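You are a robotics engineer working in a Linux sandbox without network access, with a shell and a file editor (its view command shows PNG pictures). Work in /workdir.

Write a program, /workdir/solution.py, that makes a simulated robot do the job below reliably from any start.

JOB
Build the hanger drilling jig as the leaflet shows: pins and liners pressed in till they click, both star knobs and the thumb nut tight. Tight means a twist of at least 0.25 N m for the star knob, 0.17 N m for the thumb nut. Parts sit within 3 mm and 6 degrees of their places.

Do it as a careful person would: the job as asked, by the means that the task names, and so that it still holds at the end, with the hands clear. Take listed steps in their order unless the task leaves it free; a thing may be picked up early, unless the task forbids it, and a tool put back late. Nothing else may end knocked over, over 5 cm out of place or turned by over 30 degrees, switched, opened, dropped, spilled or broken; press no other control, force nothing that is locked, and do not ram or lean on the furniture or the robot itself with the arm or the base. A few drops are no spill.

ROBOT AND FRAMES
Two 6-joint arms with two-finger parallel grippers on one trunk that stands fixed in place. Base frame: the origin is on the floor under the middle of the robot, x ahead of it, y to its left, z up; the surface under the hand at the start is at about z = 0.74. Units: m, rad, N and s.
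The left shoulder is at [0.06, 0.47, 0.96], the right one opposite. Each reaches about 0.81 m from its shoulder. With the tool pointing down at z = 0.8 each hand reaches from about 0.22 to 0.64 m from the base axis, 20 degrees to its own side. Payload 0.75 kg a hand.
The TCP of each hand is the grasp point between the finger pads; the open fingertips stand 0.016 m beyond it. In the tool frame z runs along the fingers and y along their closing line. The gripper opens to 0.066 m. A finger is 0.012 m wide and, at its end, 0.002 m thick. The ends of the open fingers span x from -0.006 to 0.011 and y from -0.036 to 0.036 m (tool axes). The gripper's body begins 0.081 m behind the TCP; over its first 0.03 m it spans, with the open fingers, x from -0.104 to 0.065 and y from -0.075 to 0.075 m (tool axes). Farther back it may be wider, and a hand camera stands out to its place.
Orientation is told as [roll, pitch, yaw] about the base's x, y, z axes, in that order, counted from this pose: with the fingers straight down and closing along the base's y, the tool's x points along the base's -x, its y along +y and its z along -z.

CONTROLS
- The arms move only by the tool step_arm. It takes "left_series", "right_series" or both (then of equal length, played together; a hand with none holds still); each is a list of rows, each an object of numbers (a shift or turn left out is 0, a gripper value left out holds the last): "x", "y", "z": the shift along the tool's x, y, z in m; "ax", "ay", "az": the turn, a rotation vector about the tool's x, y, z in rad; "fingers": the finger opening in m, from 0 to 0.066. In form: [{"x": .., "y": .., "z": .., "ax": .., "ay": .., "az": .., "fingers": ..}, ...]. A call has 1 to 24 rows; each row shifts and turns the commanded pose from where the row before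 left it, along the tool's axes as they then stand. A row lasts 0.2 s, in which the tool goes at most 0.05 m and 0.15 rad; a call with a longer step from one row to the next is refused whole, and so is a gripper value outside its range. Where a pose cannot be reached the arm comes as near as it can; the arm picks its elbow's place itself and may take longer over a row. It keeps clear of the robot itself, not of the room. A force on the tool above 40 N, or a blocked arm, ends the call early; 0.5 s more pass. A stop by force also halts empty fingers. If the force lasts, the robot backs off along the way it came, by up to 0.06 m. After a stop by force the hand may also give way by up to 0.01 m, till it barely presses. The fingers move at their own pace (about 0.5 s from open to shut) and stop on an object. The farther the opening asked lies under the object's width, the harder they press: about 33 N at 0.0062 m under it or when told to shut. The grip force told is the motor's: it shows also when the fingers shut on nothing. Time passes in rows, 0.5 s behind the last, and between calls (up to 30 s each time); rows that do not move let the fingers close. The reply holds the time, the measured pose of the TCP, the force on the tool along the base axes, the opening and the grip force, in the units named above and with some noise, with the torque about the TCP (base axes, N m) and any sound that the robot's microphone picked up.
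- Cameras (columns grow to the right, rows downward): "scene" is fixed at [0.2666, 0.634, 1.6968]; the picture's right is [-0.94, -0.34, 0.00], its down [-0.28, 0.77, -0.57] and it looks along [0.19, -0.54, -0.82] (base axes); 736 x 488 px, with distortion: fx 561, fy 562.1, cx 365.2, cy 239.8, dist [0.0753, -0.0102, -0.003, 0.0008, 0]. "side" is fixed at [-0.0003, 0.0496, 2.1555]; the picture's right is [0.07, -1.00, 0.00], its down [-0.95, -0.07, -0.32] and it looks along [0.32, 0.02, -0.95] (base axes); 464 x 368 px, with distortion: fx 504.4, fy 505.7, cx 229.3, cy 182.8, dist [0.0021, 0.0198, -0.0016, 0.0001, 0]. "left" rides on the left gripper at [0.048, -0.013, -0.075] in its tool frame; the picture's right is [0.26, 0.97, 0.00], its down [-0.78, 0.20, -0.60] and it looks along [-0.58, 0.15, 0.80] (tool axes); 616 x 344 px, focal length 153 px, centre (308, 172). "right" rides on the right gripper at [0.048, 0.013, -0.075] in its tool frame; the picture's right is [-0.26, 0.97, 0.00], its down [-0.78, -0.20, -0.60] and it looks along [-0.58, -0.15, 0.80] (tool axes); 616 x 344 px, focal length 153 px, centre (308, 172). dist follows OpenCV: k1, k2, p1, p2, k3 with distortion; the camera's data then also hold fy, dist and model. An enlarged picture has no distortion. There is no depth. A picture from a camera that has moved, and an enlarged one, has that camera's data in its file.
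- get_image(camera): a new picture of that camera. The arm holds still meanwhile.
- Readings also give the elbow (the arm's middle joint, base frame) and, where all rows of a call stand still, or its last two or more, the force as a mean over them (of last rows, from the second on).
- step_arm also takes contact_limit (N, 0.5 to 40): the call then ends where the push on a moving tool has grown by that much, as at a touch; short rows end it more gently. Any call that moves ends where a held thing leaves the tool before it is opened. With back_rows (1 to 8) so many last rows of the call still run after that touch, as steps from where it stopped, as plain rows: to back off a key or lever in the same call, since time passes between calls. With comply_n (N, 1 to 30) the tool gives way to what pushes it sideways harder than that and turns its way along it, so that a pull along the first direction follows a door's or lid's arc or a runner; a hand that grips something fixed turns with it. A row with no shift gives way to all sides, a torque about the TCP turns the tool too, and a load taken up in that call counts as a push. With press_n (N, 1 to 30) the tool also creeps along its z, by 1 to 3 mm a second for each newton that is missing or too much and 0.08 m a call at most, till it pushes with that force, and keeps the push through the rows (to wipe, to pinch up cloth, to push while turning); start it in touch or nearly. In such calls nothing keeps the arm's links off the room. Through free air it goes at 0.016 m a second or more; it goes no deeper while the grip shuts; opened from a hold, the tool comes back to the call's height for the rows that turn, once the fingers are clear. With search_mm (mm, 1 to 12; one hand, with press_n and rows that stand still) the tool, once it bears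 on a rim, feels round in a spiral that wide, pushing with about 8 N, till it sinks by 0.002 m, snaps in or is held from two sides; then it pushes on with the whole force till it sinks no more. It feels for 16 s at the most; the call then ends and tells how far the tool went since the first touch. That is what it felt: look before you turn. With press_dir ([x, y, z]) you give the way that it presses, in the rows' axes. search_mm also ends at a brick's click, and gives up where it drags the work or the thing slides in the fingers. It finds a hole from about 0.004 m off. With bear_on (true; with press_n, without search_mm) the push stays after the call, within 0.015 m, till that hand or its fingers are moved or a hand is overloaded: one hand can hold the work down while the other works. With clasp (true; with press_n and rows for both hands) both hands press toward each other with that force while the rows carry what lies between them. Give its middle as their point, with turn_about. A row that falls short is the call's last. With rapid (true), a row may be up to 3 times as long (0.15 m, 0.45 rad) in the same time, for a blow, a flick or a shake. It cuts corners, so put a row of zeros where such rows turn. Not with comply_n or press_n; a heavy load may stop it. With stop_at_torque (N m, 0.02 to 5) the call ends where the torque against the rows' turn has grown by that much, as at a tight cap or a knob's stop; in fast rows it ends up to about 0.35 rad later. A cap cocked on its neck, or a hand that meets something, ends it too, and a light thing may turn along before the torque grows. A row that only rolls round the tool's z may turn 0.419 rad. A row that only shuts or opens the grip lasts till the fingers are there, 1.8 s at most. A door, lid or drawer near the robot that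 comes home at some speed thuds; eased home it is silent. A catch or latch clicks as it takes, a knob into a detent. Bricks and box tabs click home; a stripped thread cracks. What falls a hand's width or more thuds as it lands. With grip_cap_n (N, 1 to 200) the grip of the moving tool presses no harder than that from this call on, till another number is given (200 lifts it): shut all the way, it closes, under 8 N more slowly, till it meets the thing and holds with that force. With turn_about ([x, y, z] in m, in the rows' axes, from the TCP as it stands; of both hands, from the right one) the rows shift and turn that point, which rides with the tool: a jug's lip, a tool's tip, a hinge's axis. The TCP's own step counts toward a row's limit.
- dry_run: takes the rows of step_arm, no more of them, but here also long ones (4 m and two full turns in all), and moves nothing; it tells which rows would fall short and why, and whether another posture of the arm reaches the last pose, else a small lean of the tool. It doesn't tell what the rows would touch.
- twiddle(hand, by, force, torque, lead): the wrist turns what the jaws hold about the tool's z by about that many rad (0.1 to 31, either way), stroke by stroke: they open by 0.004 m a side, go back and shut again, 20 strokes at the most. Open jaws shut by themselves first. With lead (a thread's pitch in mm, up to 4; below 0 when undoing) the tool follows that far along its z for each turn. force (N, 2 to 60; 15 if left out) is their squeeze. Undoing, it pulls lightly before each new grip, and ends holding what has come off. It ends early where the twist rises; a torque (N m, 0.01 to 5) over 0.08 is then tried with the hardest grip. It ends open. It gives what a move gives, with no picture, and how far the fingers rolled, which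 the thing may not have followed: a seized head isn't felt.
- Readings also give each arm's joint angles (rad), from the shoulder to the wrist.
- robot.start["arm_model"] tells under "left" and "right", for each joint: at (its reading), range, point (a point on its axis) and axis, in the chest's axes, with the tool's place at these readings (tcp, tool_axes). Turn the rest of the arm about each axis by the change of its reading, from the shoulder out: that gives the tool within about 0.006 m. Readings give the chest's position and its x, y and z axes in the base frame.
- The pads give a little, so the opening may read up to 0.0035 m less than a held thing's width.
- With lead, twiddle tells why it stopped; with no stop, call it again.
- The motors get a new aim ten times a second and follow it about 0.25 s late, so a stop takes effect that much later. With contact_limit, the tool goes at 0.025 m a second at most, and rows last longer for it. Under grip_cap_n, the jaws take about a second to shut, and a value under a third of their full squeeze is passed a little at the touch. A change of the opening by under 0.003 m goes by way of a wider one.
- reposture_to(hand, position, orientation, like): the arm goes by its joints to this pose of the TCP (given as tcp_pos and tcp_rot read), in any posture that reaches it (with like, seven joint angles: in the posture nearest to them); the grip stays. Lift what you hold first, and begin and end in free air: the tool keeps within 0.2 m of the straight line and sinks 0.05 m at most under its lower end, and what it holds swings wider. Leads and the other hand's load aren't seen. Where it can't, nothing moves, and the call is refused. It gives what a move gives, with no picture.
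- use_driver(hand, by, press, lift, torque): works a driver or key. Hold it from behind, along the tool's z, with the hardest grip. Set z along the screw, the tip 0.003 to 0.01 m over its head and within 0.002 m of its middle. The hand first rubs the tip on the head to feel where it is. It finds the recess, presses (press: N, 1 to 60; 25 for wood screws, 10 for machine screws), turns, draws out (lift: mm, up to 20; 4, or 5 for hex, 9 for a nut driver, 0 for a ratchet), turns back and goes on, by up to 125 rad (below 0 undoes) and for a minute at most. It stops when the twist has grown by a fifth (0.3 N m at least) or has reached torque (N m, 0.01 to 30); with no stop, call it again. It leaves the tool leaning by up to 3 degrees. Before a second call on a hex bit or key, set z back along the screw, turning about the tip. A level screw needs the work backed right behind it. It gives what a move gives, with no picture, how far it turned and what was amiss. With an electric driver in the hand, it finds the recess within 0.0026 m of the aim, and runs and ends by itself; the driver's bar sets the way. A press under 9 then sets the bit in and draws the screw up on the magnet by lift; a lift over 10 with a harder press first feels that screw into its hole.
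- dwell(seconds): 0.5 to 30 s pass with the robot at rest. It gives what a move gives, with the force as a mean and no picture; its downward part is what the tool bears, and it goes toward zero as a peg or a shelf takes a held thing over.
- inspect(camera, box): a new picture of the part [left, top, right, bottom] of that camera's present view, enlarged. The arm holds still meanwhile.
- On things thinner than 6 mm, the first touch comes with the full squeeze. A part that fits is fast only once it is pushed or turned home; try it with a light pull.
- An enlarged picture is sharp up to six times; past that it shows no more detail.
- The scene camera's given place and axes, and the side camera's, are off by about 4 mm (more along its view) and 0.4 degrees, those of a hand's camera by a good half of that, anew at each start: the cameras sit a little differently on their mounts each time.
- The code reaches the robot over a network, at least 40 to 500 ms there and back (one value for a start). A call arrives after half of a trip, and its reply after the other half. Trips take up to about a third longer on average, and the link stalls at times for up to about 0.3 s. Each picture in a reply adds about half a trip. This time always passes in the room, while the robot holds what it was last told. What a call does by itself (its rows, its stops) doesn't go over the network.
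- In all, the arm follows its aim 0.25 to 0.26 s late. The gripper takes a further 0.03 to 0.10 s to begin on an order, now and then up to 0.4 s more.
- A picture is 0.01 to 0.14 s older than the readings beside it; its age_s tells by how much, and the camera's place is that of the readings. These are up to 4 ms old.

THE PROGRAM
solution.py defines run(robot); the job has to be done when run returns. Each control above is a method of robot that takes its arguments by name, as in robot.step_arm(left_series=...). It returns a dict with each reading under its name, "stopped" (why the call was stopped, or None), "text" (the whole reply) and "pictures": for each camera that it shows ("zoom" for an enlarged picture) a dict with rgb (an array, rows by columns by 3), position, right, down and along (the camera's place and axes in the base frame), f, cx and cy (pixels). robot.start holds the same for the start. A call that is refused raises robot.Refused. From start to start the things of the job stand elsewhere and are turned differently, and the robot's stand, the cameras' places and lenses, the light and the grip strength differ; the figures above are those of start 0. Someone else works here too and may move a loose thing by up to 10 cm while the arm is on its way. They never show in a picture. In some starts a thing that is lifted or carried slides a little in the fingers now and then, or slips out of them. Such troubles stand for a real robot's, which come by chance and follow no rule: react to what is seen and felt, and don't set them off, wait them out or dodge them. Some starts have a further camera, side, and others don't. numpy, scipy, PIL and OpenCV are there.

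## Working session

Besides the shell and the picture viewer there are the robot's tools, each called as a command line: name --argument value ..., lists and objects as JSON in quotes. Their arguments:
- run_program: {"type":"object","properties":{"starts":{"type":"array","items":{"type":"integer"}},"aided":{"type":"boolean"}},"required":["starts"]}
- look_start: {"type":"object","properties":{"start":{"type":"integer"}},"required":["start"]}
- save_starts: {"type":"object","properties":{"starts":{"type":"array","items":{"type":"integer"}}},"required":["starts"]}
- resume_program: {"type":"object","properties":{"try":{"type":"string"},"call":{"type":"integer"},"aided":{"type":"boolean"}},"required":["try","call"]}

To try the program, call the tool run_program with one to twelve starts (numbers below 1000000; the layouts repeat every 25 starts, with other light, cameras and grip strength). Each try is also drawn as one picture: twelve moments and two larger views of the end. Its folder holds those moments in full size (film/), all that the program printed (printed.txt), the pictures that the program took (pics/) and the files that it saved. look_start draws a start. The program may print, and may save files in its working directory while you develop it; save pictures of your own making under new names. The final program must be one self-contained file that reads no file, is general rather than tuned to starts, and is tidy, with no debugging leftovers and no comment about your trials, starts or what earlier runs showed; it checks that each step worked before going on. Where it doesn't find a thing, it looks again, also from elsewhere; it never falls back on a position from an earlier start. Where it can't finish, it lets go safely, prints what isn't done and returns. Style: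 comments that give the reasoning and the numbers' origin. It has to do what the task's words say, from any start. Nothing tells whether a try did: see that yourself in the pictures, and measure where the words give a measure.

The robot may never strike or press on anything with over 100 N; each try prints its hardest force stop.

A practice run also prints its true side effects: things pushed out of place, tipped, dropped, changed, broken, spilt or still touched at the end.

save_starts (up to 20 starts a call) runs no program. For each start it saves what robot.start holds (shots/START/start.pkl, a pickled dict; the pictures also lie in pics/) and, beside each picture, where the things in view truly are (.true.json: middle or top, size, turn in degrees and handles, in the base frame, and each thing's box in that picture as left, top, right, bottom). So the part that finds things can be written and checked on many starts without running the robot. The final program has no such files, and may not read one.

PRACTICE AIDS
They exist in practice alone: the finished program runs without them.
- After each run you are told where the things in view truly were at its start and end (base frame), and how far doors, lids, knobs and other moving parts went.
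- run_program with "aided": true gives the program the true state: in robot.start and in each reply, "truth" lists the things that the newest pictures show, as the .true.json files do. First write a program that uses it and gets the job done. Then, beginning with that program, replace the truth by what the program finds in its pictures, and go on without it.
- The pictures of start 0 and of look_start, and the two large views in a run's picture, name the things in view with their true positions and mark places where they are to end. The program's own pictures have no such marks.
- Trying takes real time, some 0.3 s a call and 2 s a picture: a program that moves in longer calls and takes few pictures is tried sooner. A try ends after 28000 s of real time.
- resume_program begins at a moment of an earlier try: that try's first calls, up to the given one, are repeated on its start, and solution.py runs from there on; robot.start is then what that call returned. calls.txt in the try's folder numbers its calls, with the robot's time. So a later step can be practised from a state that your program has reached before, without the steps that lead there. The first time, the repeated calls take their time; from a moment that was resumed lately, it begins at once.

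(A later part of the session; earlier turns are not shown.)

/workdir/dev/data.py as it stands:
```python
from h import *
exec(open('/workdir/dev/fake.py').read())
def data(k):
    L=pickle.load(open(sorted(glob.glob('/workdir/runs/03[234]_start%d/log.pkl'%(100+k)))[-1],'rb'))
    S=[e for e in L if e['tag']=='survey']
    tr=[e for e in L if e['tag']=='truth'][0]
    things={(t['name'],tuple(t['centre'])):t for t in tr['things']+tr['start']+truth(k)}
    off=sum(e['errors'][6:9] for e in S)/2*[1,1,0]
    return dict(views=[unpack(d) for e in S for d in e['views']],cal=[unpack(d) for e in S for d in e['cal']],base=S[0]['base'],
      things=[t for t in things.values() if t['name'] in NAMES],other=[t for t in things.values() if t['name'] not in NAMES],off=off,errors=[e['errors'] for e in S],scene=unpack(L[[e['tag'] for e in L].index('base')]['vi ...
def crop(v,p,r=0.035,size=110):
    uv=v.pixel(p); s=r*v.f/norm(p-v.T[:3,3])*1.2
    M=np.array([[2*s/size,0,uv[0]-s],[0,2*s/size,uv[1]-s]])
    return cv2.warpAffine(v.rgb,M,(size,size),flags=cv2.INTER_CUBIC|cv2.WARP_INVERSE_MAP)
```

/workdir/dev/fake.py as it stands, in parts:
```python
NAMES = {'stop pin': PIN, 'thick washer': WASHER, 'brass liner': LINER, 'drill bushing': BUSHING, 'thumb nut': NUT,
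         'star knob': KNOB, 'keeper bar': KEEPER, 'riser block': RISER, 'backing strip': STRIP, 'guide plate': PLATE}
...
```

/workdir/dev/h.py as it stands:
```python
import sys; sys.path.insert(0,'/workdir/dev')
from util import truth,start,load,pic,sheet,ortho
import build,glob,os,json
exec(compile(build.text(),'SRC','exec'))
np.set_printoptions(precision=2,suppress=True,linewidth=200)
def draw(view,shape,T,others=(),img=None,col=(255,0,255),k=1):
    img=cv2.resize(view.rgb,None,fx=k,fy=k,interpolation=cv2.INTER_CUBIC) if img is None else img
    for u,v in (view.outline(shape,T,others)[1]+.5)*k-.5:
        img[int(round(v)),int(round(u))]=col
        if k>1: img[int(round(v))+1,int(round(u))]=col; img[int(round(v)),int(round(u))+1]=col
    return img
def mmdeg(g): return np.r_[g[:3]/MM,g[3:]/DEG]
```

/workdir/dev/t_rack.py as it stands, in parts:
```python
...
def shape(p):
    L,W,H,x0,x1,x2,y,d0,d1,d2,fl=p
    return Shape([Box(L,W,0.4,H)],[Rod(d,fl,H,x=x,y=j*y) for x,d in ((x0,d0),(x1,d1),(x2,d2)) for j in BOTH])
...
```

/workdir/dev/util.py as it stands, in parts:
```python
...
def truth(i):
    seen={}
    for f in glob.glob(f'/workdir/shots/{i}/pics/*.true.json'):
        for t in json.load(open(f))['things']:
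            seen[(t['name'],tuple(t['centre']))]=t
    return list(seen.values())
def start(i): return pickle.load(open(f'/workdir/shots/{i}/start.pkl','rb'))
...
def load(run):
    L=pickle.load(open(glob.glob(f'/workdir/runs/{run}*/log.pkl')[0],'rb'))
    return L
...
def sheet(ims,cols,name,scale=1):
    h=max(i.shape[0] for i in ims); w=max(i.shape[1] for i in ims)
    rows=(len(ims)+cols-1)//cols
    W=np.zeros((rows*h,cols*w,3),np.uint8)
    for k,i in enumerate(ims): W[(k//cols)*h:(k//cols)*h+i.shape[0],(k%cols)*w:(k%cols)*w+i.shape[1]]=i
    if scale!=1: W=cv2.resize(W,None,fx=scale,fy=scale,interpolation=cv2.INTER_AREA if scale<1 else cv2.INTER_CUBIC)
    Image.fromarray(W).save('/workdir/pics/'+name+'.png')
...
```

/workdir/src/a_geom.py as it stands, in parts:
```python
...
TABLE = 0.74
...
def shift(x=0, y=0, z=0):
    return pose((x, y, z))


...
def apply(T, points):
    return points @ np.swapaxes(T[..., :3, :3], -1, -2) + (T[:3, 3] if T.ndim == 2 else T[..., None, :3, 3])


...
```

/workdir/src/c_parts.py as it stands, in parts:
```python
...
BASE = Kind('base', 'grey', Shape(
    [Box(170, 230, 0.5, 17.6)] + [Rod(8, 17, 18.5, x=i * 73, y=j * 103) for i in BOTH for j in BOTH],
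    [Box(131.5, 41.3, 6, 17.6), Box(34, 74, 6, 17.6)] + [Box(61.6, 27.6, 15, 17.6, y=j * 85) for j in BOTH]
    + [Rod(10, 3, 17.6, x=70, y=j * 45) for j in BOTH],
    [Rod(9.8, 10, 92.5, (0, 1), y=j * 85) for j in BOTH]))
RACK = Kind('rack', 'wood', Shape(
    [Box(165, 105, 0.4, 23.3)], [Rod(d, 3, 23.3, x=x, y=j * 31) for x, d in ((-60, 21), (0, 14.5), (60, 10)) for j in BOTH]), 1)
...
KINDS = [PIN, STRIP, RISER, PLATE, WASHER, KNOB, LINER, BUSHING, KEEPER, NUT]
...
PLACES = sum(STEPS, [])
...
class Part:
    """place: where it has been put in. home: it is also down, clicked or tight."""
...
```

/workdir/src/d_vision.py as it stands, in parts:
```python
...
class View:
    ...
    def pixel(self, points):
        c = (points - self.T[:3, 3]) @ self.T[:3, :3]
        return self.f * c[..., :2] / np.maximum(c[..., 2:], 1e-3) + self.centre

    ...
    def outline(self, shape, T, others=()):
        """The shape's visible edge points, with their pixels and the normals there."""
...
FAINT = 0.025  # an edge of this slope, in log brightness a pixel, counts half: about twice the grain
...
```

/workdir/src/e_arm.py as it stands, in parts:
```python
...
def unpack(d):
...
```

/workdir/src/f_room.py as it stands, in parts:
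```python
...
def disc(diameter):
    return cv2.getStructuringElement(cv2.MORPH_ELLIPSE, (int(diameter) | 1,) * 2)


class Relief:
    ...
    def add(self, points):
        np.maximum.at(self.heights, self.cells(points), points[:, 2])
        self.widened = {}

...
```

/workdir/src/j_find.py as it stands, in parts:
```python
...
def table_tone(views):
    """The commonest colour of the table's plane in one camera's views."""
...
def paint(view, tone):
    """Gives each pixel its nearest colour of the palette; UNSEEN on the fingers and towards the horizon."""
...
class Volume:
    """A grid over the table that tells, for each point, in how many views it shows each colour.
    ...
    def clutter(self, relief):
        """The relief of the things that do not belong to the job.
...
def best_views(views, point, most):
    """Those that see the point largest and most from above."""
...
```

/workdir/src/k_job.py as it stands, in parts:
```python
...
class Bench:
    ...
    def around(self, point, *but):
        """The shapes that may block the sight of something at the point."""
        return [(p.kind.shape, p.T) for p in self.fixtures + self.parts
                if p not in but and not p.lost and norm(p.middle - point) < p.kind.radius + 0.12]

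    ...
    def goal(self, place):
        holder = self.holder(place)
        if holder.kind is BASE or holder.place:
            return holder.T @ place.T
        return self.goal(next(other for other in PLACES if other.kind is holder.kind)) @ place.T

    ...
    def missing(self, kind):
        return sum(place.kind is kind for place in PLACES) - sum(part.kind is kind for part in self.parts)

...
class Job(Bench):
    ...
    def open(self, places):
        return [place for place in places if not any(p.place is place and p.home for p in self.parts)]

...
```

```bash
cd /workdir; grep -n -B4 "slipped out" runs/038_start268/say.txt | cut -c1-160 | head -40; cat dev/t_held.py; cd dev; OMP_NUM_THREADS=1 python3 t_held.py 038_start265 1790 1915 held
```

```text
210-1581.6 pick keeper bar left lean -10 q [ 1.   0.7  1.4 -0.1  1.2 -0.4] seen [ 0.5 -0.  -0.2 -0.  -0.  -0.1] 0.80
211-1589.7   gripped 39.3 28.6 off [ 1.3 -2.1  4.6 -0.6 -0.5 -0.1]
212-1591.0   place cost 4.6
213-1592.1    >> stopped (left hand): the held thing left the tool; the commanded pose is now the measured one ['stopped (left hand): the held thing left the to
214:1592.1 MISHAP the keeper bar slipped out
--
273-2065.6 pick keeper bar left lean -5 q [ 1.   0.6  1.6 -0.1  1.  -1. ] seen [ 0.2 -0.3 -0.2  0.  -0.   0.3] 0.82
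274-2073.7   gripped 39.3 29.0 off [ 0.9 -1.9  3.8 -0.5  0.1  0. ]
275-2075.1   place cost 5.5
276-2076.2    >> stopped (left hand): the held thing left the tool; the commanded pose is now the measured one ['stopped (left hand): the held thing left the to
277:2076.2 MISHAP the keeper bar slipped out
--
336-2553.0 pick keeper bar left lean -5 q [ 1.   0.6  1.6 -0.2  1.  -1. ] seen [ 0.4 -0.3 -0.2  0.1 -0.   0.1] 0.82
337-2561.0   gripped 39.3 29.1 off [ 1.8 -1.9  3.9 -0.5 -0.5  0. ]
338-2562.4   place cost 5.5
339-2563.5    >> stopped (left hand): the held thing left the tool; the commanded pose is now the measured one ['stopped (left hand): the held thing left the to
340:2563.5 MISHAP the keeper bar slipped out
--
389-2936.2 pick keeper bar left lean -5 q [ 1.   0.6  1.6 -0.1  1.  -1.1] seen [ 0.4 -0.2 -0.3 -0.   0.  -0. ] 0.83
390-2943.7   gripped 39.3 28.8 off [ 1.2 -2.   3.9 -0.4 -0.2 -0.1]
391-2945.0   place cost 5.5
392-2946.1    >> stopped (left hand): the held thing left the tool; the commanded pose is now the measured one ['stopped (left hand): the held thing left the to
393:2946.1 MISHAP the keeper bar slipped out
from h import *
run,t0,t1=sys.argv[1],float(sys.argv[2]),float(sys.argv[3])
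L=load(run); ims=[]
for n in L:
    if n['tag'] in sys.argv[4].split(',') and t0<=n['t']<=t1:
        v=unpack(n['view']); k=[x for x in KINDS if x.name==n['kind']][0]
        img=draw(v,k.shape,n['T'],col=(255,0,255))
        if 'slid' in n: img=draw(v,k.shape,n['slid'],img=img,col=(0,255,0))
        img=draw(v,k.shape,n['was'],img=img,col=(255,255,0))
        ims.append(img)
sheet(ims,2,'held')
```

View /workdir/pics/held.png

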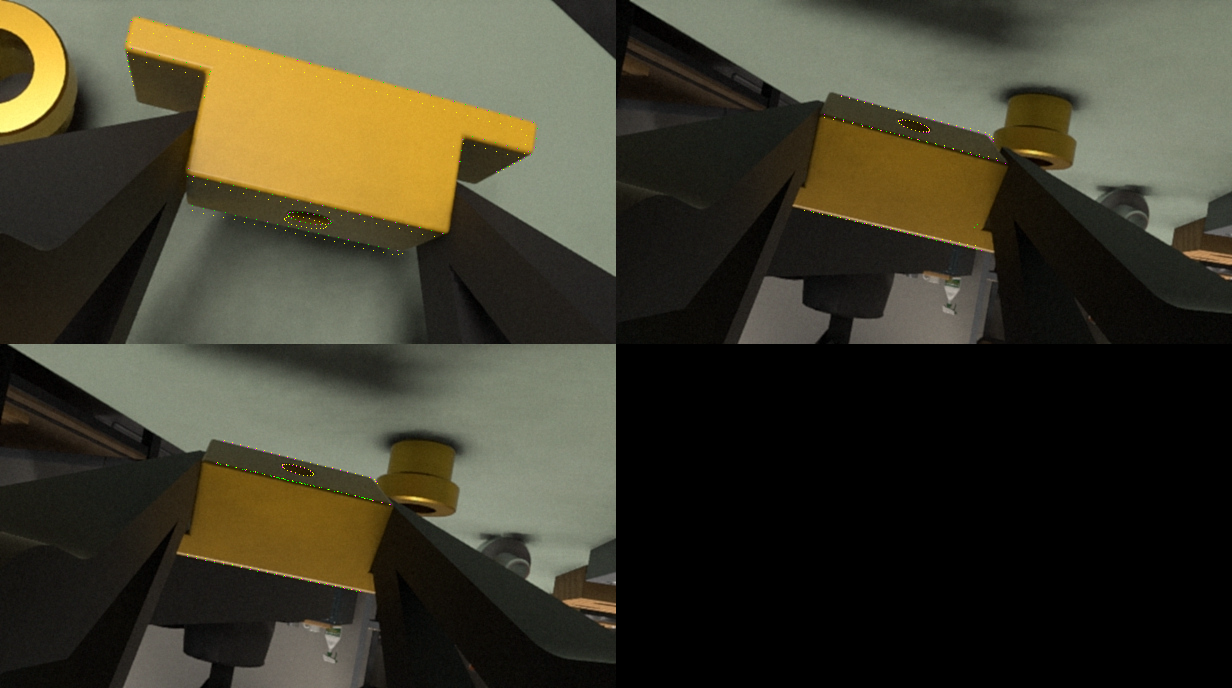

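```bash
cd /workdir; cat dev/off.py dev/util.py; awk '$1>=791 && $1<=1133' runs/038_start263/say.txt | cut -c1-150 | head -50
```

```text
from data import *
import time,types
SKIP_PRESS=lambda *a:False
truly=lambda *a:None
def bench(k,cache=True):
    d=data(k)
    r=types.SimpleNamespace(start=start(k)); r.start.setdefault('stopped',None); r.start.setdefault('text','')
    job=Job(r); V=[]
    for a,arm in enumerate(job.arms):
        arm.errors=d['errors'][a]; arm.tone=table_tone(d['views'][10*a:10*a+10])
        V+=[paint(v,arm.tone) for v in d['views'][10*a:10*a+10]+d['cal'][8*a:8*a+8]]
    base=Part(BASE,d['base']); job.fixtures.append(base); job.explained.add(base.skin)
    f='/workdir/dev/found%d.pkl'%k
    if cache and os.path.exists(f):
        job.overview=Volume(V)
        for n,T in pickle.load(open(f,'rb')): job.admit(Part([x for x in KINDS+[RACK] if x.name==n][0],T))
        return job,d
    looks=[]
    def identify(p):
        for t in d['things']:
            if NAMES[t['name']] is p.kind and norm(np.array(t['centre'])+d['off']-p.middle)<.012 and abs(np.degrees(np.arccos(np.clip(p.T[2,2],-1,1)))-t['tilt'])<15: looks.append(p.kind.name[-5:]); return p
        looks.append('FALSE '+p.kind.name[-5:]+str(np.rint(p.middle*1e3)))
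        for t in d['things']:
            if NAMES[t['name']].colour==p.kind.colour and norm(np.array(t['centre'])+d['off']-p.middle)<.012 and job.missing(NAMES[t['name']]) and t['tilt']<3: return Part(NAMES[t['name']],shift(*d['off'])@true_pose(t))
    job.identify=identify; t0=time.time(); job.take_stock(V)
    print(k,len(job.parts),len(job.fixtures),round(time.time()-t0),looks,flush=True)
    pickle.dump([(p.kind.name,p.T) for p in job.fixtures[1:]+job.parts],open(f,'wb'))
    return job,d
if __name__=='__main__':
    for k in map(int,sys.argv[1:]): bench(k,False)
import json,glob,pickle,numpy as np,cv2
from PIL import Image
def truth(i):
    seen={}
    for f in glob.glob(f'/workdir/shots/{i}/pics/*.true.json'):
        for t in json.load(open(f))['things']:
            seen[(t['name'],tuple(t['centre']))]=t
    return list(seen.values())
def start(i): return pickle.load(open(f'/workdir/shots/{i}/start.pkl','rb'))
def project(p,X):
    R=np.array([p['right'],p['down'],p['along']]); c=(np.asarray(X)-np.array(p['position']))@R.T
    x=c[...,0]/c[...,2]; y=c[...,1]/c[...,2]
    if 'dist' in p:
        k1,k2,p1,p2,k3=p['dist']; r2=x*x+y*y; g=1+k1*r2+k2*r2*r2+k3*r2**3
        x,y=x*g+2*p1*x*y+p2*(r2+2*x*x), y*g+p1*(r2+2*y*y)+2*p2*x*y
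    return np.stack([p['f']*x+p['cx'],p.get('fy',p['f'])*y+p['cy']],-1)
def ortho(p,z=0.75,x0=0.15,x1=0.85,y0=-0.55,y1=0.55,res=0.002):
    xs=np.arange(x1,x0,-res); ys=np.arange(y1,y0,-res)
    X=np.stack(np.broadcast_arrays(xs[:,None],ys[None,:],z),-1)
    uv=project(p,X).astype(np.float32)
    return cv2.remap(p['rgb'],uv[...,0],uv[...,1],cv2.INTER_LINEAR)
def load(run):
    L=pickle.load(open(glob.glob(f'/workdir/runs/{run}*/log.pkl')[0],'rb'))
    return L
def pic(e): return list(e['pictures'].values())[0]
def sheet(ims,cols,name,scale=1):
    h=max(i.shape[0] for i in ims); w=max(i.shape[1] for i in ims)
    rows=(len(ims)+cols-1)//cols
    W=np.zeros((rows*h,cols*w,3),np.uint8)
    for k,i in enumerate(ims): W[(k//cols)*h:(k//cols)*h+i.shape[0],(k%cols)*w:(k%cols)*w+i.shape[1]]=i
    if scale!=1: W=cv2.resize(W,None,fx=scale,fy=scale,interpolation=cv2.INTER_AREA if scale<1 else cv2.INTER_CUBIC)
    Image.fromarray(W).save('/workdir/pics/'+name+'.png')
def ray(p,uv):
    return np.array(p['along'])+np.array(p['right'])*(uv[0]-p['cx'])/p['f']+np.array(p['down'])*(uv[1]-p['cy'])/p['f']
def back(p,uv,z):
    d=ray(p,uv); o=np.array(p['position']); return o+d*(z-o[2])/d[2]
def tri(p1,u1,p2,u2):
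    A=np.zeros((3,3)); b=np.zeros(3)
    for p,u in((p1,u1),(p2,u2)):
        d=ray(p,u); d/=np.linalg.norm(d); M=np.eye(3)-np.outer(d,d); A+=M; b+=M@np.array(p['position'])
    return np.linalg.solve(A,b)
 791.0 DROP thumb nut [472. -72. 867.]
 791.0 MISHAP dropped
 828.1 identify mb nut [ 371. -171.  752.] mb nut 1.0:0.46 mb nut 1.0:0.44
 842.8 identify mb nut [ 476. -288.  755.] mb nut -1.0:0.36 mb nut -0.1:0.32
 857.1 identify mb nut [ 383. -134.  755.] mb nut 0.0:0.70 mb nut 0.0:0.61
 871.4 identify mb nut [ 381. -137.  745.] mb nut -0.0:0.66 mb nut -1.0:0.33
 960.2 identify mb nut [ 370. -170.  752.] mb nut 1.0:0.51 mb nut 1.0:0.45
 973.8 identify mb nut [ 473. -289.  753.] mb nut -1.0:0.36 mb nut 0.0:0.36
 988.7 identify mb nut [ 372. -158.  770.] mb nut -1.0:0.32 mb nut 0.3:0.30
1002.3 identify mb nut [ 383. -136.  749.] mb nut -0.0:0.67 mb nut 0.0:0.61
1078.6 identify mb nut [ 383. -134.  749.] mb nut -0.0:0.66 mb nut 0.0:0.59
1118.8 identify mb nut [ 375. -151.  774.] mb nut -0.0:0.38 mb nut 0.4:0.28
1132.3 identify mb nut [ 378. -135.  771.] mb nut -0.0:0.37 mb nut 0.3:0.29
1132.3 LANDED thumb nut [([0.377, -0.14, 0.752], 90)] found []
1132.3 STUCK not found: thumb nut
1132.3 MOVE star knob right cost 3.4 
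```

```bash
cd /workdir; for r in "263 1152 1882" "263 2002 2037" "263 2126 2164" "263 2164 2680" "266 1145 1257" "266 1287 1371" "265 1254 1608" "268 606 796" "268 915 1338"; do set -- $r; echo "== $r"; awk -v a=$2 -v b=$3 '$1>=a && $1<=b' runs/038_start$1/say.txt | cut -c1-130 | awk 'NR<=7{print} {l[NR]=$0} END{print "... " NR " lines"; if(NR>9){print l[NR-3]; print l[NR-2]}}'; done; nproc; free -g
```

```text
== 263 1152 1882
1152.5 DROP star knob [ 558. -144.  868.]
1152.5 MISHAP dropped
1205.4 identify r knob [ 570. -180.  760.] r knob 0.0:0.47 r knob -0.0:0.37
1244.8 identify r knob [669.  17. 756.] r knob 0.7:0.34 r knob 0.6:0.34
1259.7 identify r knob [663.  21. 763.] r knob 0.6:0.34 r knob 0.4:0.22
1277.0 identify r knob [667.  37. 753.] r knob 0.6:0.40 r knob 0.0:0.26
1292.9 identify r knob [674. -77. 754.] r knob 0.6:0.39 r knob 0.0:0.19
... 37 lines
1881.6 identify r knob [676. -87. 753.] r knob 0.6:0.36 r knob 0.0:0.19
1881.6 LANDED star knob [([0.565, -0.183, 0.76], 90), ([0.365, -0.236, 0.754], 0)] found []
== 263 2002 2037
2002.2 DROP bushing [520.  -2. 902.]
2002.2 MISHAP dropped
2036.0 identify ushing [561. -34. 781.] ushing 1.0:0.69 ushing -1.0:0.60
2036.0 LANDED bushing [([0.386, 0.073, 0.758], 0), ([0.536, -0.019, 0.832], 105)] found [(array([559., -42., 781.]), 1)]
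2036.0 STUCK no way for bushing
2036.0 MOVE keeper bar right cost 5.5 
... 6 lines
== 263 2126 2164
2126.3 DROP keeper bar [528. -34. 875.]
2126.3 MISHAP dropped
2163.3 identify er bar [560. -22. 799.] er bar -1.0:0.57 er bar 1.0:0.35
2163.3 LANDED keeper bar [([0.509, -0.042, 0.838], 51)] found [(array([564., -17., 798.]), 179)]
2163.3 STUCK no way for keeper bar
2163.3 MOVE liner right cost 0.6 
... 6 lines
== 263 2164 2680
2180.9 pick liner right lean 10 q [ 0.8  0.5  1.7 -0.2  0.9  1.6] seen [-8.4  6.1  0.1  0.   0.   0.2] 0.33
2180.9 MISHAP the liner is not where it was
2206.0 identify liner [ 370. -171.  750.] liner 1.0:0.77 liner 0.0:0.39
2206.0 MOVE liner right cost 1.0 
2217.9 pick liner right lean 10 q [ 0.8  0.5  1.8 -0.2  0.9  1.6] seen [-0.3 -0.  -0.3 -0.1 -0.  -0.7] 0.70
2224.1   gripped 18.2 21.5 off [ 2.4  3.9  1.6  0.5 -0.4  0.1]
2225.1 MISHAP the fingers missed the liner
... 29 lines
2601.1 identify liner [517. -36. 848.] liner -0.1:0.38 liner 0.2:0.37
2679.0 identify liner [554. -81. 773.] liner 0.1:0.99 liner -1.0:0.79
== 266 1145 1257
1145.9 DROP star knob [520.  29. 900.]
1145.9 MISHAP dropped
1180.2 identify r knob [533. 193. 756.] r knob 0.4:0.22 r knob -0.0:0.22
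1196.4 identify r knob [547. 200. 756.] r knob 0.4:0.21 r knob 0.0:0.16
1237.1 identify r knob [543.  59. 795.] r knob 1.0:0.43 r knob -0.0:0.34
1256.8 identify r knob [449.  59. 784.] r knob 0.4:0.59 r knob -0.0:0.38
1256.8 LANDED star knob [([0.373, -0.202, 0.754], 0), ([0.538, 0.043, 0.831], 60)] found [(array([456.,  63., 778.]), 68)]
... 9 lines
== 266 1287 1371
1287.6 DROP bushing [428. -47. 900.]
1287.6 MISHAP dropped
1329.3 identify ushing [535. 175. 773.] ushing -0.2:0.40 ushing 0.4:0.39
1370.0 identify ushing [544.  73. 793.] ushing 0.4:0.80 ushing -1.0:0.56
1370.0 LANDED bushing [([0.367, -0.204, 0.758], 180), ([0.488, -0.058, 0.758], 0)] found [(array([546.,  80., 791.]), 66)]
1370.0 STUCK no way for bushing
1370.0 MOVE keeper bar right cost 14.8 [320. -63. 740.]
... 7 lines
== 265 1254 1608
1254.4 DROP washer [513.  57. 877.]
1254.4 MISHAP dropped
1309.9 identify washer [445. -15. 766.] washer 0.5:0.40 washer -0.0:0.40
1326.3 identify washer [445. -40. 769.] washer -0.0:0.37 washer 1.0:0.28
1370.0 identify washer [449.  -3. 789.] washer -0.0:0.30 washer 1.0:0.25
1386.8 identify washer [446. -26. 772.] washer 0.5:0.40 washer 0.1:0.35
1403.7 identify washer [680. 146. 752.] washer 0.0:0.32 washer 1.0:0.24
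... 16 lines
1509.8 identify washer [444. -34. 781.] washer -0.0:0.30 washer 1.0:0.22
1607.7 identify washer [255. 136. 752.] washer -0.0:0.76 washer 1.0:0.28
== 268 606 796
 606.6 DROP star knob [414. -37. 886.]
 606.6 MISHAP dropped
 664.9 identify r knob [389. -30. 756.] r knob 0.5:0.49 r knob 0.4:0.36
 707.9 identify r knob [450.  59. 800.] r knob 0.4:0.44 r knob -0.0:0.31
 795.2 identify r knob [389. -31. 757.] r knob 0.5:0.59 r knob 0.4:0.39
 795.2 LANDED star knob [([0.518, -0.299, 0.754], 0), ([0.381, -0.023, 0.756], 60)] found [(array([389., -30., 756.]), 61)]
 795.2 MOVE star knob right cost 14.0 
... 7 lines
== 268 915 1338
 915.9 DROP bushing [448.  35. 855.]
 915.9 MISHAP dropped
 973.2 identify ushing [514. 109. 795.] ushing -0.2:0.45 ushing 1.0:0.44
1014.4 identify ushing [454.  67. 773.] ushing 0.4:0.43 ushing -0.3:0.33
1034.3 identify ushing [459.  60. 784.] ushing 0.4:0.43 ushing -0.3:0.33
1059.8 identify ushing [ 652. -145.  759.] ushing 0.4:0.20 ushing -1.0:0.14
1075.5 identify ushing [ 655. -158.  754.] ushing 0.4:0.25 ushing -0.3:0.17
... 15 lines
1337.8 identify ushing [448.  76. 771.] ushing 0.4:0.41 ushing -0.3:0.34
1337.8 LANDED bushing [([0.337, 0.051, 0.758], 0), ([0.123, -0.045, 0.158], 0)] found []
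2
               total        used        free      shared  buff/cache   available
Mem:               3           0           3           0           0           3
Swap:              0           0           0
```

```bash
cd /workdir; cat > dev/replay.py <<'EOF'
from off import *
ALL={k.name:k for k in KINDS+[RACK]}
_cache={}
def opening(run):
    if run not in _cache:
        _cache.clear()
        L=pickle.load(open('/workdir/runs/%s/log.pkl'%run,'rb'))
        S=[e for e in L if e['tag']=='survey']; V=[]; tones_=[]
        for s in S:
            far=[unpack(d) for d in s['views']]; tones_.append(table_tone(far))
            V+=[paint(v,tones_[-1]) for v in [unpack(d) for d in s['cal']]+far]
        _cache[run]=L,S,Volume(V),tones_
    return _cache[run]
def truth_at(L,t):
    """latest truth of each thing, by the lists that show all of a kind"""
    best={}
    for e in L:
        if e['t']>t: break
        if e['tag']=='truth':
            for n in {x['name'] for x in e['things']}:
                xs=[x for x in e['things'] if x['name']==n]
                if n in NAMES and len(xs)>=len(best.get(n,[])): best[n]=xs
    return best
def scene(run,t):
    """the job just before the first local search after t; and that search's log entries"""
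    L,S,overview,tones_=opening(run)
    r=types.SimpleNamespace(start=start(0)); r.start.setdefault('stopped',None); r.start.setdefault('text','')
    job=Job(r)
    for arm,s,tone in zip(job.arms,S,tones_): arm.errors,arm.tone=s['errors'],tone
    base=Part(BASE,S[0]['base']); job.fixtures.append(base); job.explained.add(base.skin); job.overview=overview
    last=None; arm=None
    for i,e in enumerate(L):
        if e['tag']=='travel': arm=e['arm']
        if e['tag'] in('local','resurvey','identify'): e['arm']=arm
    for i,e in enumerate(L):
        tag=e['tag']
        if tag=='admit':
            p=Part(ALL[e['kind']],e['T']); (job.parts if p.kind in KINDS else job.fixtures).append(p); job.explained.add(p.skin)
        if tag=='pick':
            last=min((p for p in job.parts if p.kind.name==e['kind'] and not p.place),key=lambda p:norm(p.T[:3,3]-e['was'][:3,3])); last.T=e['was'] if norm(e['T'][:3,3]-e['was'][:3,3])>.005 else e['T']
        if tag=='held': last.T=shift(z=TABLE-apply(e['T'],last.kind.shape.points)[:,2].min())@e['T']
        if tag=='check':
            pl=min((pl for pl in PLACES if pl.kind.name==e['kind']),key=lambda pl:norm(job.goal(pl)[:3,3]-e['T'][:3,3]))
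            p=next((p for p in job.parts if p.place is pl),last); p.T,p.place,p.home=e['T'],pl,True
        if tag=='local':
            job.parts.remove(last)
            if e['t']>=t: break
    job.clutter=overview.clutter(job.explained)
    kind=ALL[e['kind']]
    for k in KINDS:
        for _ in range(job.missing(k)-(k is kind)): job.parts.append(Part(k,shift(0.9,-0.7,TABLE)))
    later=[]
    for x in L[i:]:
        if x['tag'] in('pick','dropped') or x['tag']=='local' and later: break
        if x['tag'] in('local','resurvey','identify'): later.append(x)
    tr=truth_at(L,later[-1]['t']+1)
    first=truth_at(L,[x for x in L if x['tag']=='pick'][0]['t']-3)
    adm=[Part(ALL[x['kind']],x['T']) for x in L if x['tag']=='admit'][:17]
    offs=[min((p.middle-np.array(x['centre']) for p in adm if p.kind is NAMES[n]),key=norm) for n in first for x in first[n]]
    job.off=np.median(offs,0)*[1,1,0]; job.truth=tr; job.sought=kind; job.where=e['T']
    return job,later
def views_of(job,e):
    arm=job.arms[e['arm']=='right']; V=[unpack(d) for d in e['views']]
    if e['tag']!='resurvey': return [paint(v,arm.tone) for v in V]
    return [paint(v,job.arms[int(v.T[1,3]<0)].tone if k<20 else arm.tone) for k,v in enumerate(V)]
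def true_of(job):
    """true entry of the sought part: the one of its kind that no known part explains"""
    xs=[x for n in job.truth if NAMES[n] is job.sought for x in job.truth[n]]
    x=max(xs,key=lambda x:min([norm(p.middle-job.off-x['centre']) for p in job.parts if p.kind is job.sought]+[9]))
    return np.array(x['centre'])+job.off,x['tilt']
def crop(v,point,r,size=200):
    uv=v.pixel(point); k=size/2/(r*v.f/norm(point-v.T[:3,3]))
    return cv2.warpAffine(v.rgb,np.array([[k,0,size/2-k*uv[0]],[0,k,size/2-k*uv[1]]]),(size,size),flags=cv2.INTER_CUBIC)
HARD=[('038_start263',791),('038_start263',1152),('038_start263',2002),('038_start263',2126),('038_start266',1145),('038_start266',1287),('038_start265',1254),('038_start268',606)]
EOF
cat > dev/t_r1.py <<'EOF'
from replay import *
rows=[]
for run,t in HARD:
    job,later=scene(run,t); p,tilt=true_of(job)
    V=views_of(job,later[0]); B=best_views(V,p,6)
    print(run,t,job.sought.name,np.rint(p*1e3),tilt,len(B),[e['tag'][0] for e in later if e['tag']!='identify'],job.off*1e3)
    rows+=[crop(v,p,0.05) for v in B]+[np.zeros((200,200,3),np.uint8)]*(6-len(B))
sheet(rows,6,'a')
EOF
cd dev; time OMP_NUM_THREADS=1 python3 t_r1.py; grep -E "MISHAP" ../runs/037_start26[12]/say.txt | cut -c1-150
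```

```text
038_start263 791 thumb nut [ 382. -137.  752.] 90 2 ['l', 'r', 'r'] [ 5.21  3.29 -0.  ]
038_start263 1152 star knob [ 570. -180.  760.] 90 4 ['l', 'r', 'r'] [ 5.21  3.29 -0.  ]
038_start263 2002 bushing [541. -16. 832.] 105 5 ['l'] [ 5.21  3.29 -0.  ]
038_start263 2126 keeper bar [514. -39. 838.] 51 6 ['l'] [ 5.21  3.29 -0.  ]
038_start266 1145 star knob [531.  40. 831.] 60 5 ['l'] [-7.12 -3.1   0.  ]
038_start266 1287 bushing [ 360. -207.  758.] 180 1 ['l'] [-7.12 -3.1   0.  ]
038_start265 1254 washer [255. 136. 752.] 90 1 ['l', 'r'] [-0.69 -1.89  0.  ]
038_start268 606 star knob [391. -29. 756.] 60 6 ['l', 'r'] [ 9.59 -5.95  0.  ]
../runs/037_start261/say.txt: 655.7 MISHAP the washer is not where it was
../runs/037_start261/say.txt: 801.3 MISHAP the star knob slipped out
../runs/037_start262/say.txt: 643.9 MISHAP the star knob slipped out
../runs/037_start262/say.txt:1187.6 MISHAP the thumb nut slipped out
real	0m22.309s
user	0m21.738s
sys	0m0.576s
```

View /workdir/pics/a.png

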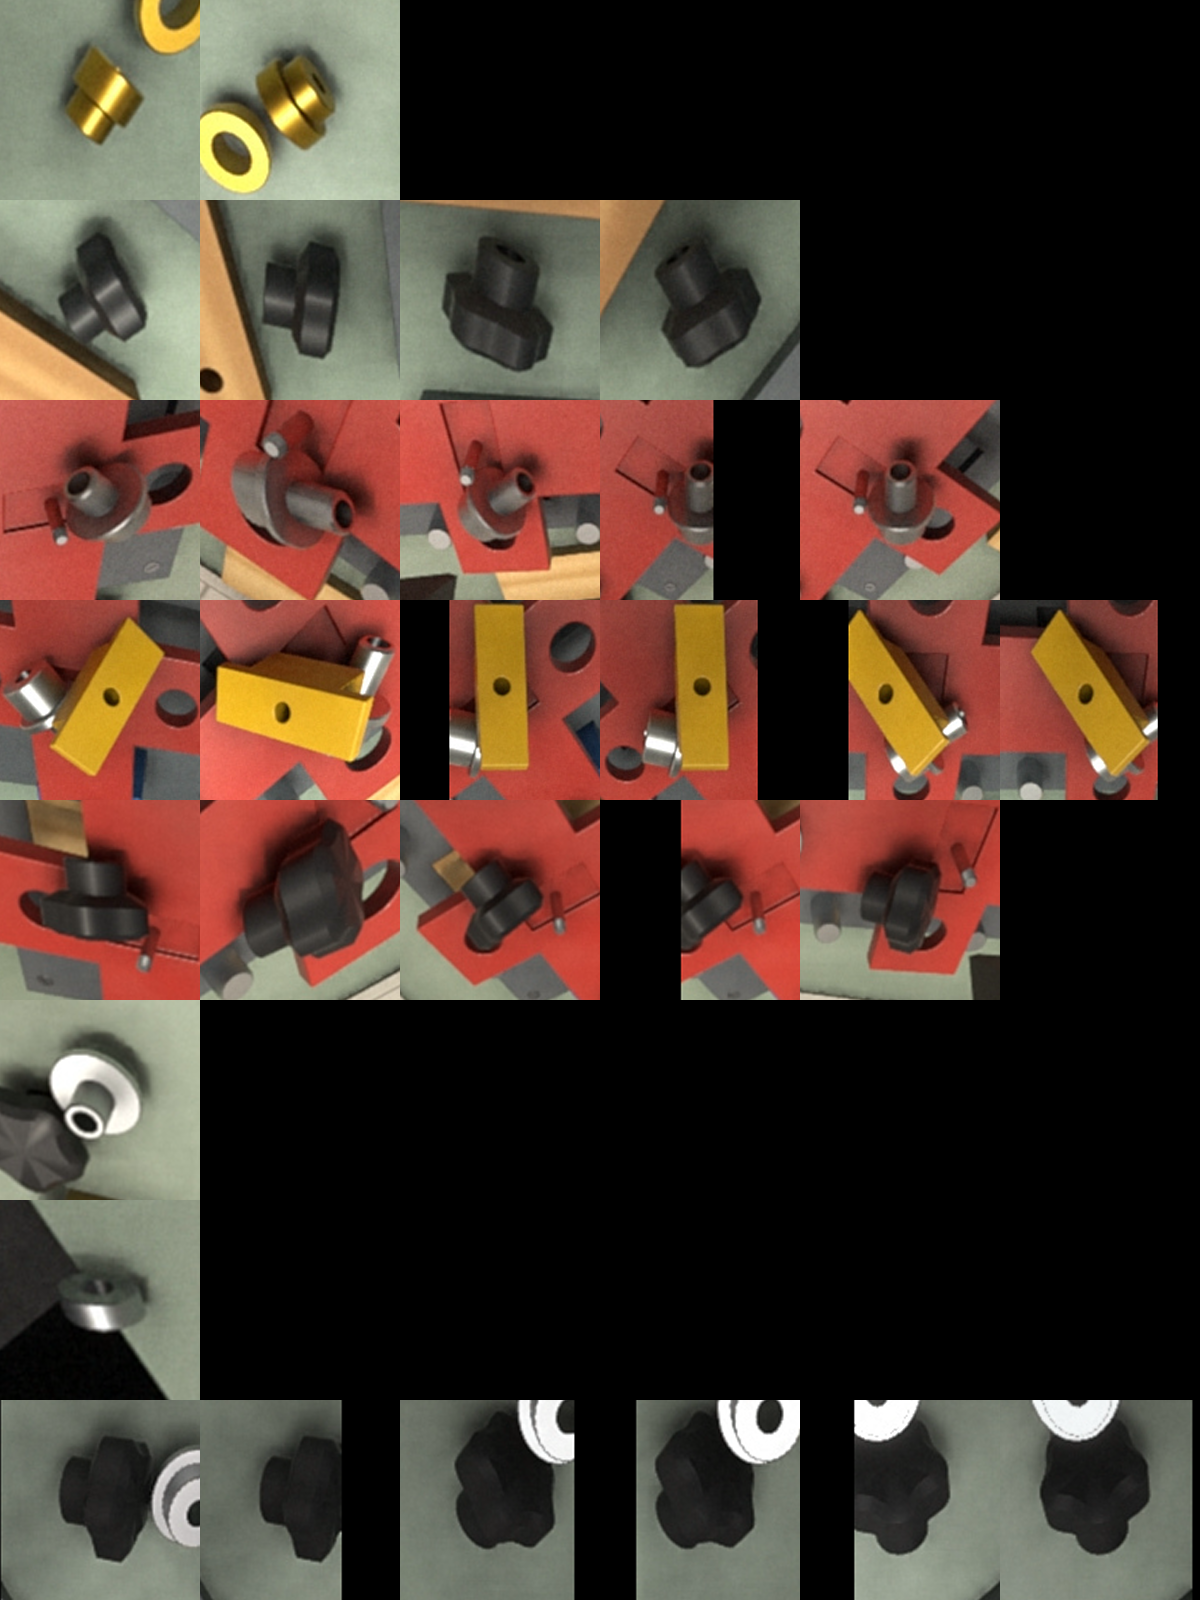

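```bash
cd /workdir; cat > dev/t_r2.py <<'EOF'
from replay import *
def strength(v):
    mix = np.float32([[1 / 3, 1 / 3, 1 / 3], [1.41, -1.41, 0], [0.82, 0.82, -1.63]])
    gx, gy = (cv2.Sobel(v.log, -1, *order, scale=1 / 8) @ mix.T for order in ((1, 0), (0, 1)))
    u, w = (gx * gx - gy * gy).sum(-1), 2 * (gx * gy).sum(-1)
    s=np.hypot(u,w); return s/(s+(1.5*FAINT)**2)
ims=[]
for run,t in [HARD[2],HARD[4]]:
    job,later=scene(run,t); p,tilt=true_of(job)
    V=views_of(job,later[0])
    for v in best_views(V,p,3):
        drawn=np.ones(v.rgb.shape[:2],np.uint8)
        for th in job.fixtures+job.parts:
            drawn[tuple(np.rint(v.outline(th.kind.shape,th.T,job.around(th.middle,th))[1]).astype(int).T[::-1])]=0
        m=cv2.erode(drawn,disc(9)); s=strength(v)
        im=(v.rgb*0.5).astype(np.uint8); im[...,1]=np.clip(im[...,1]+160*s*m,0,255); im[...,2]=np.clip(im[...,2]+200*s*(1-m),0,255)
        ims.append(im)
sheet(ims,2,'a')
EOF
cd dev; time OMP_NUM_THREADS=1 python3 t_r2.py
```

```text
real	0m11.032s
user	0m10.722s
sys	0m0.327s
```

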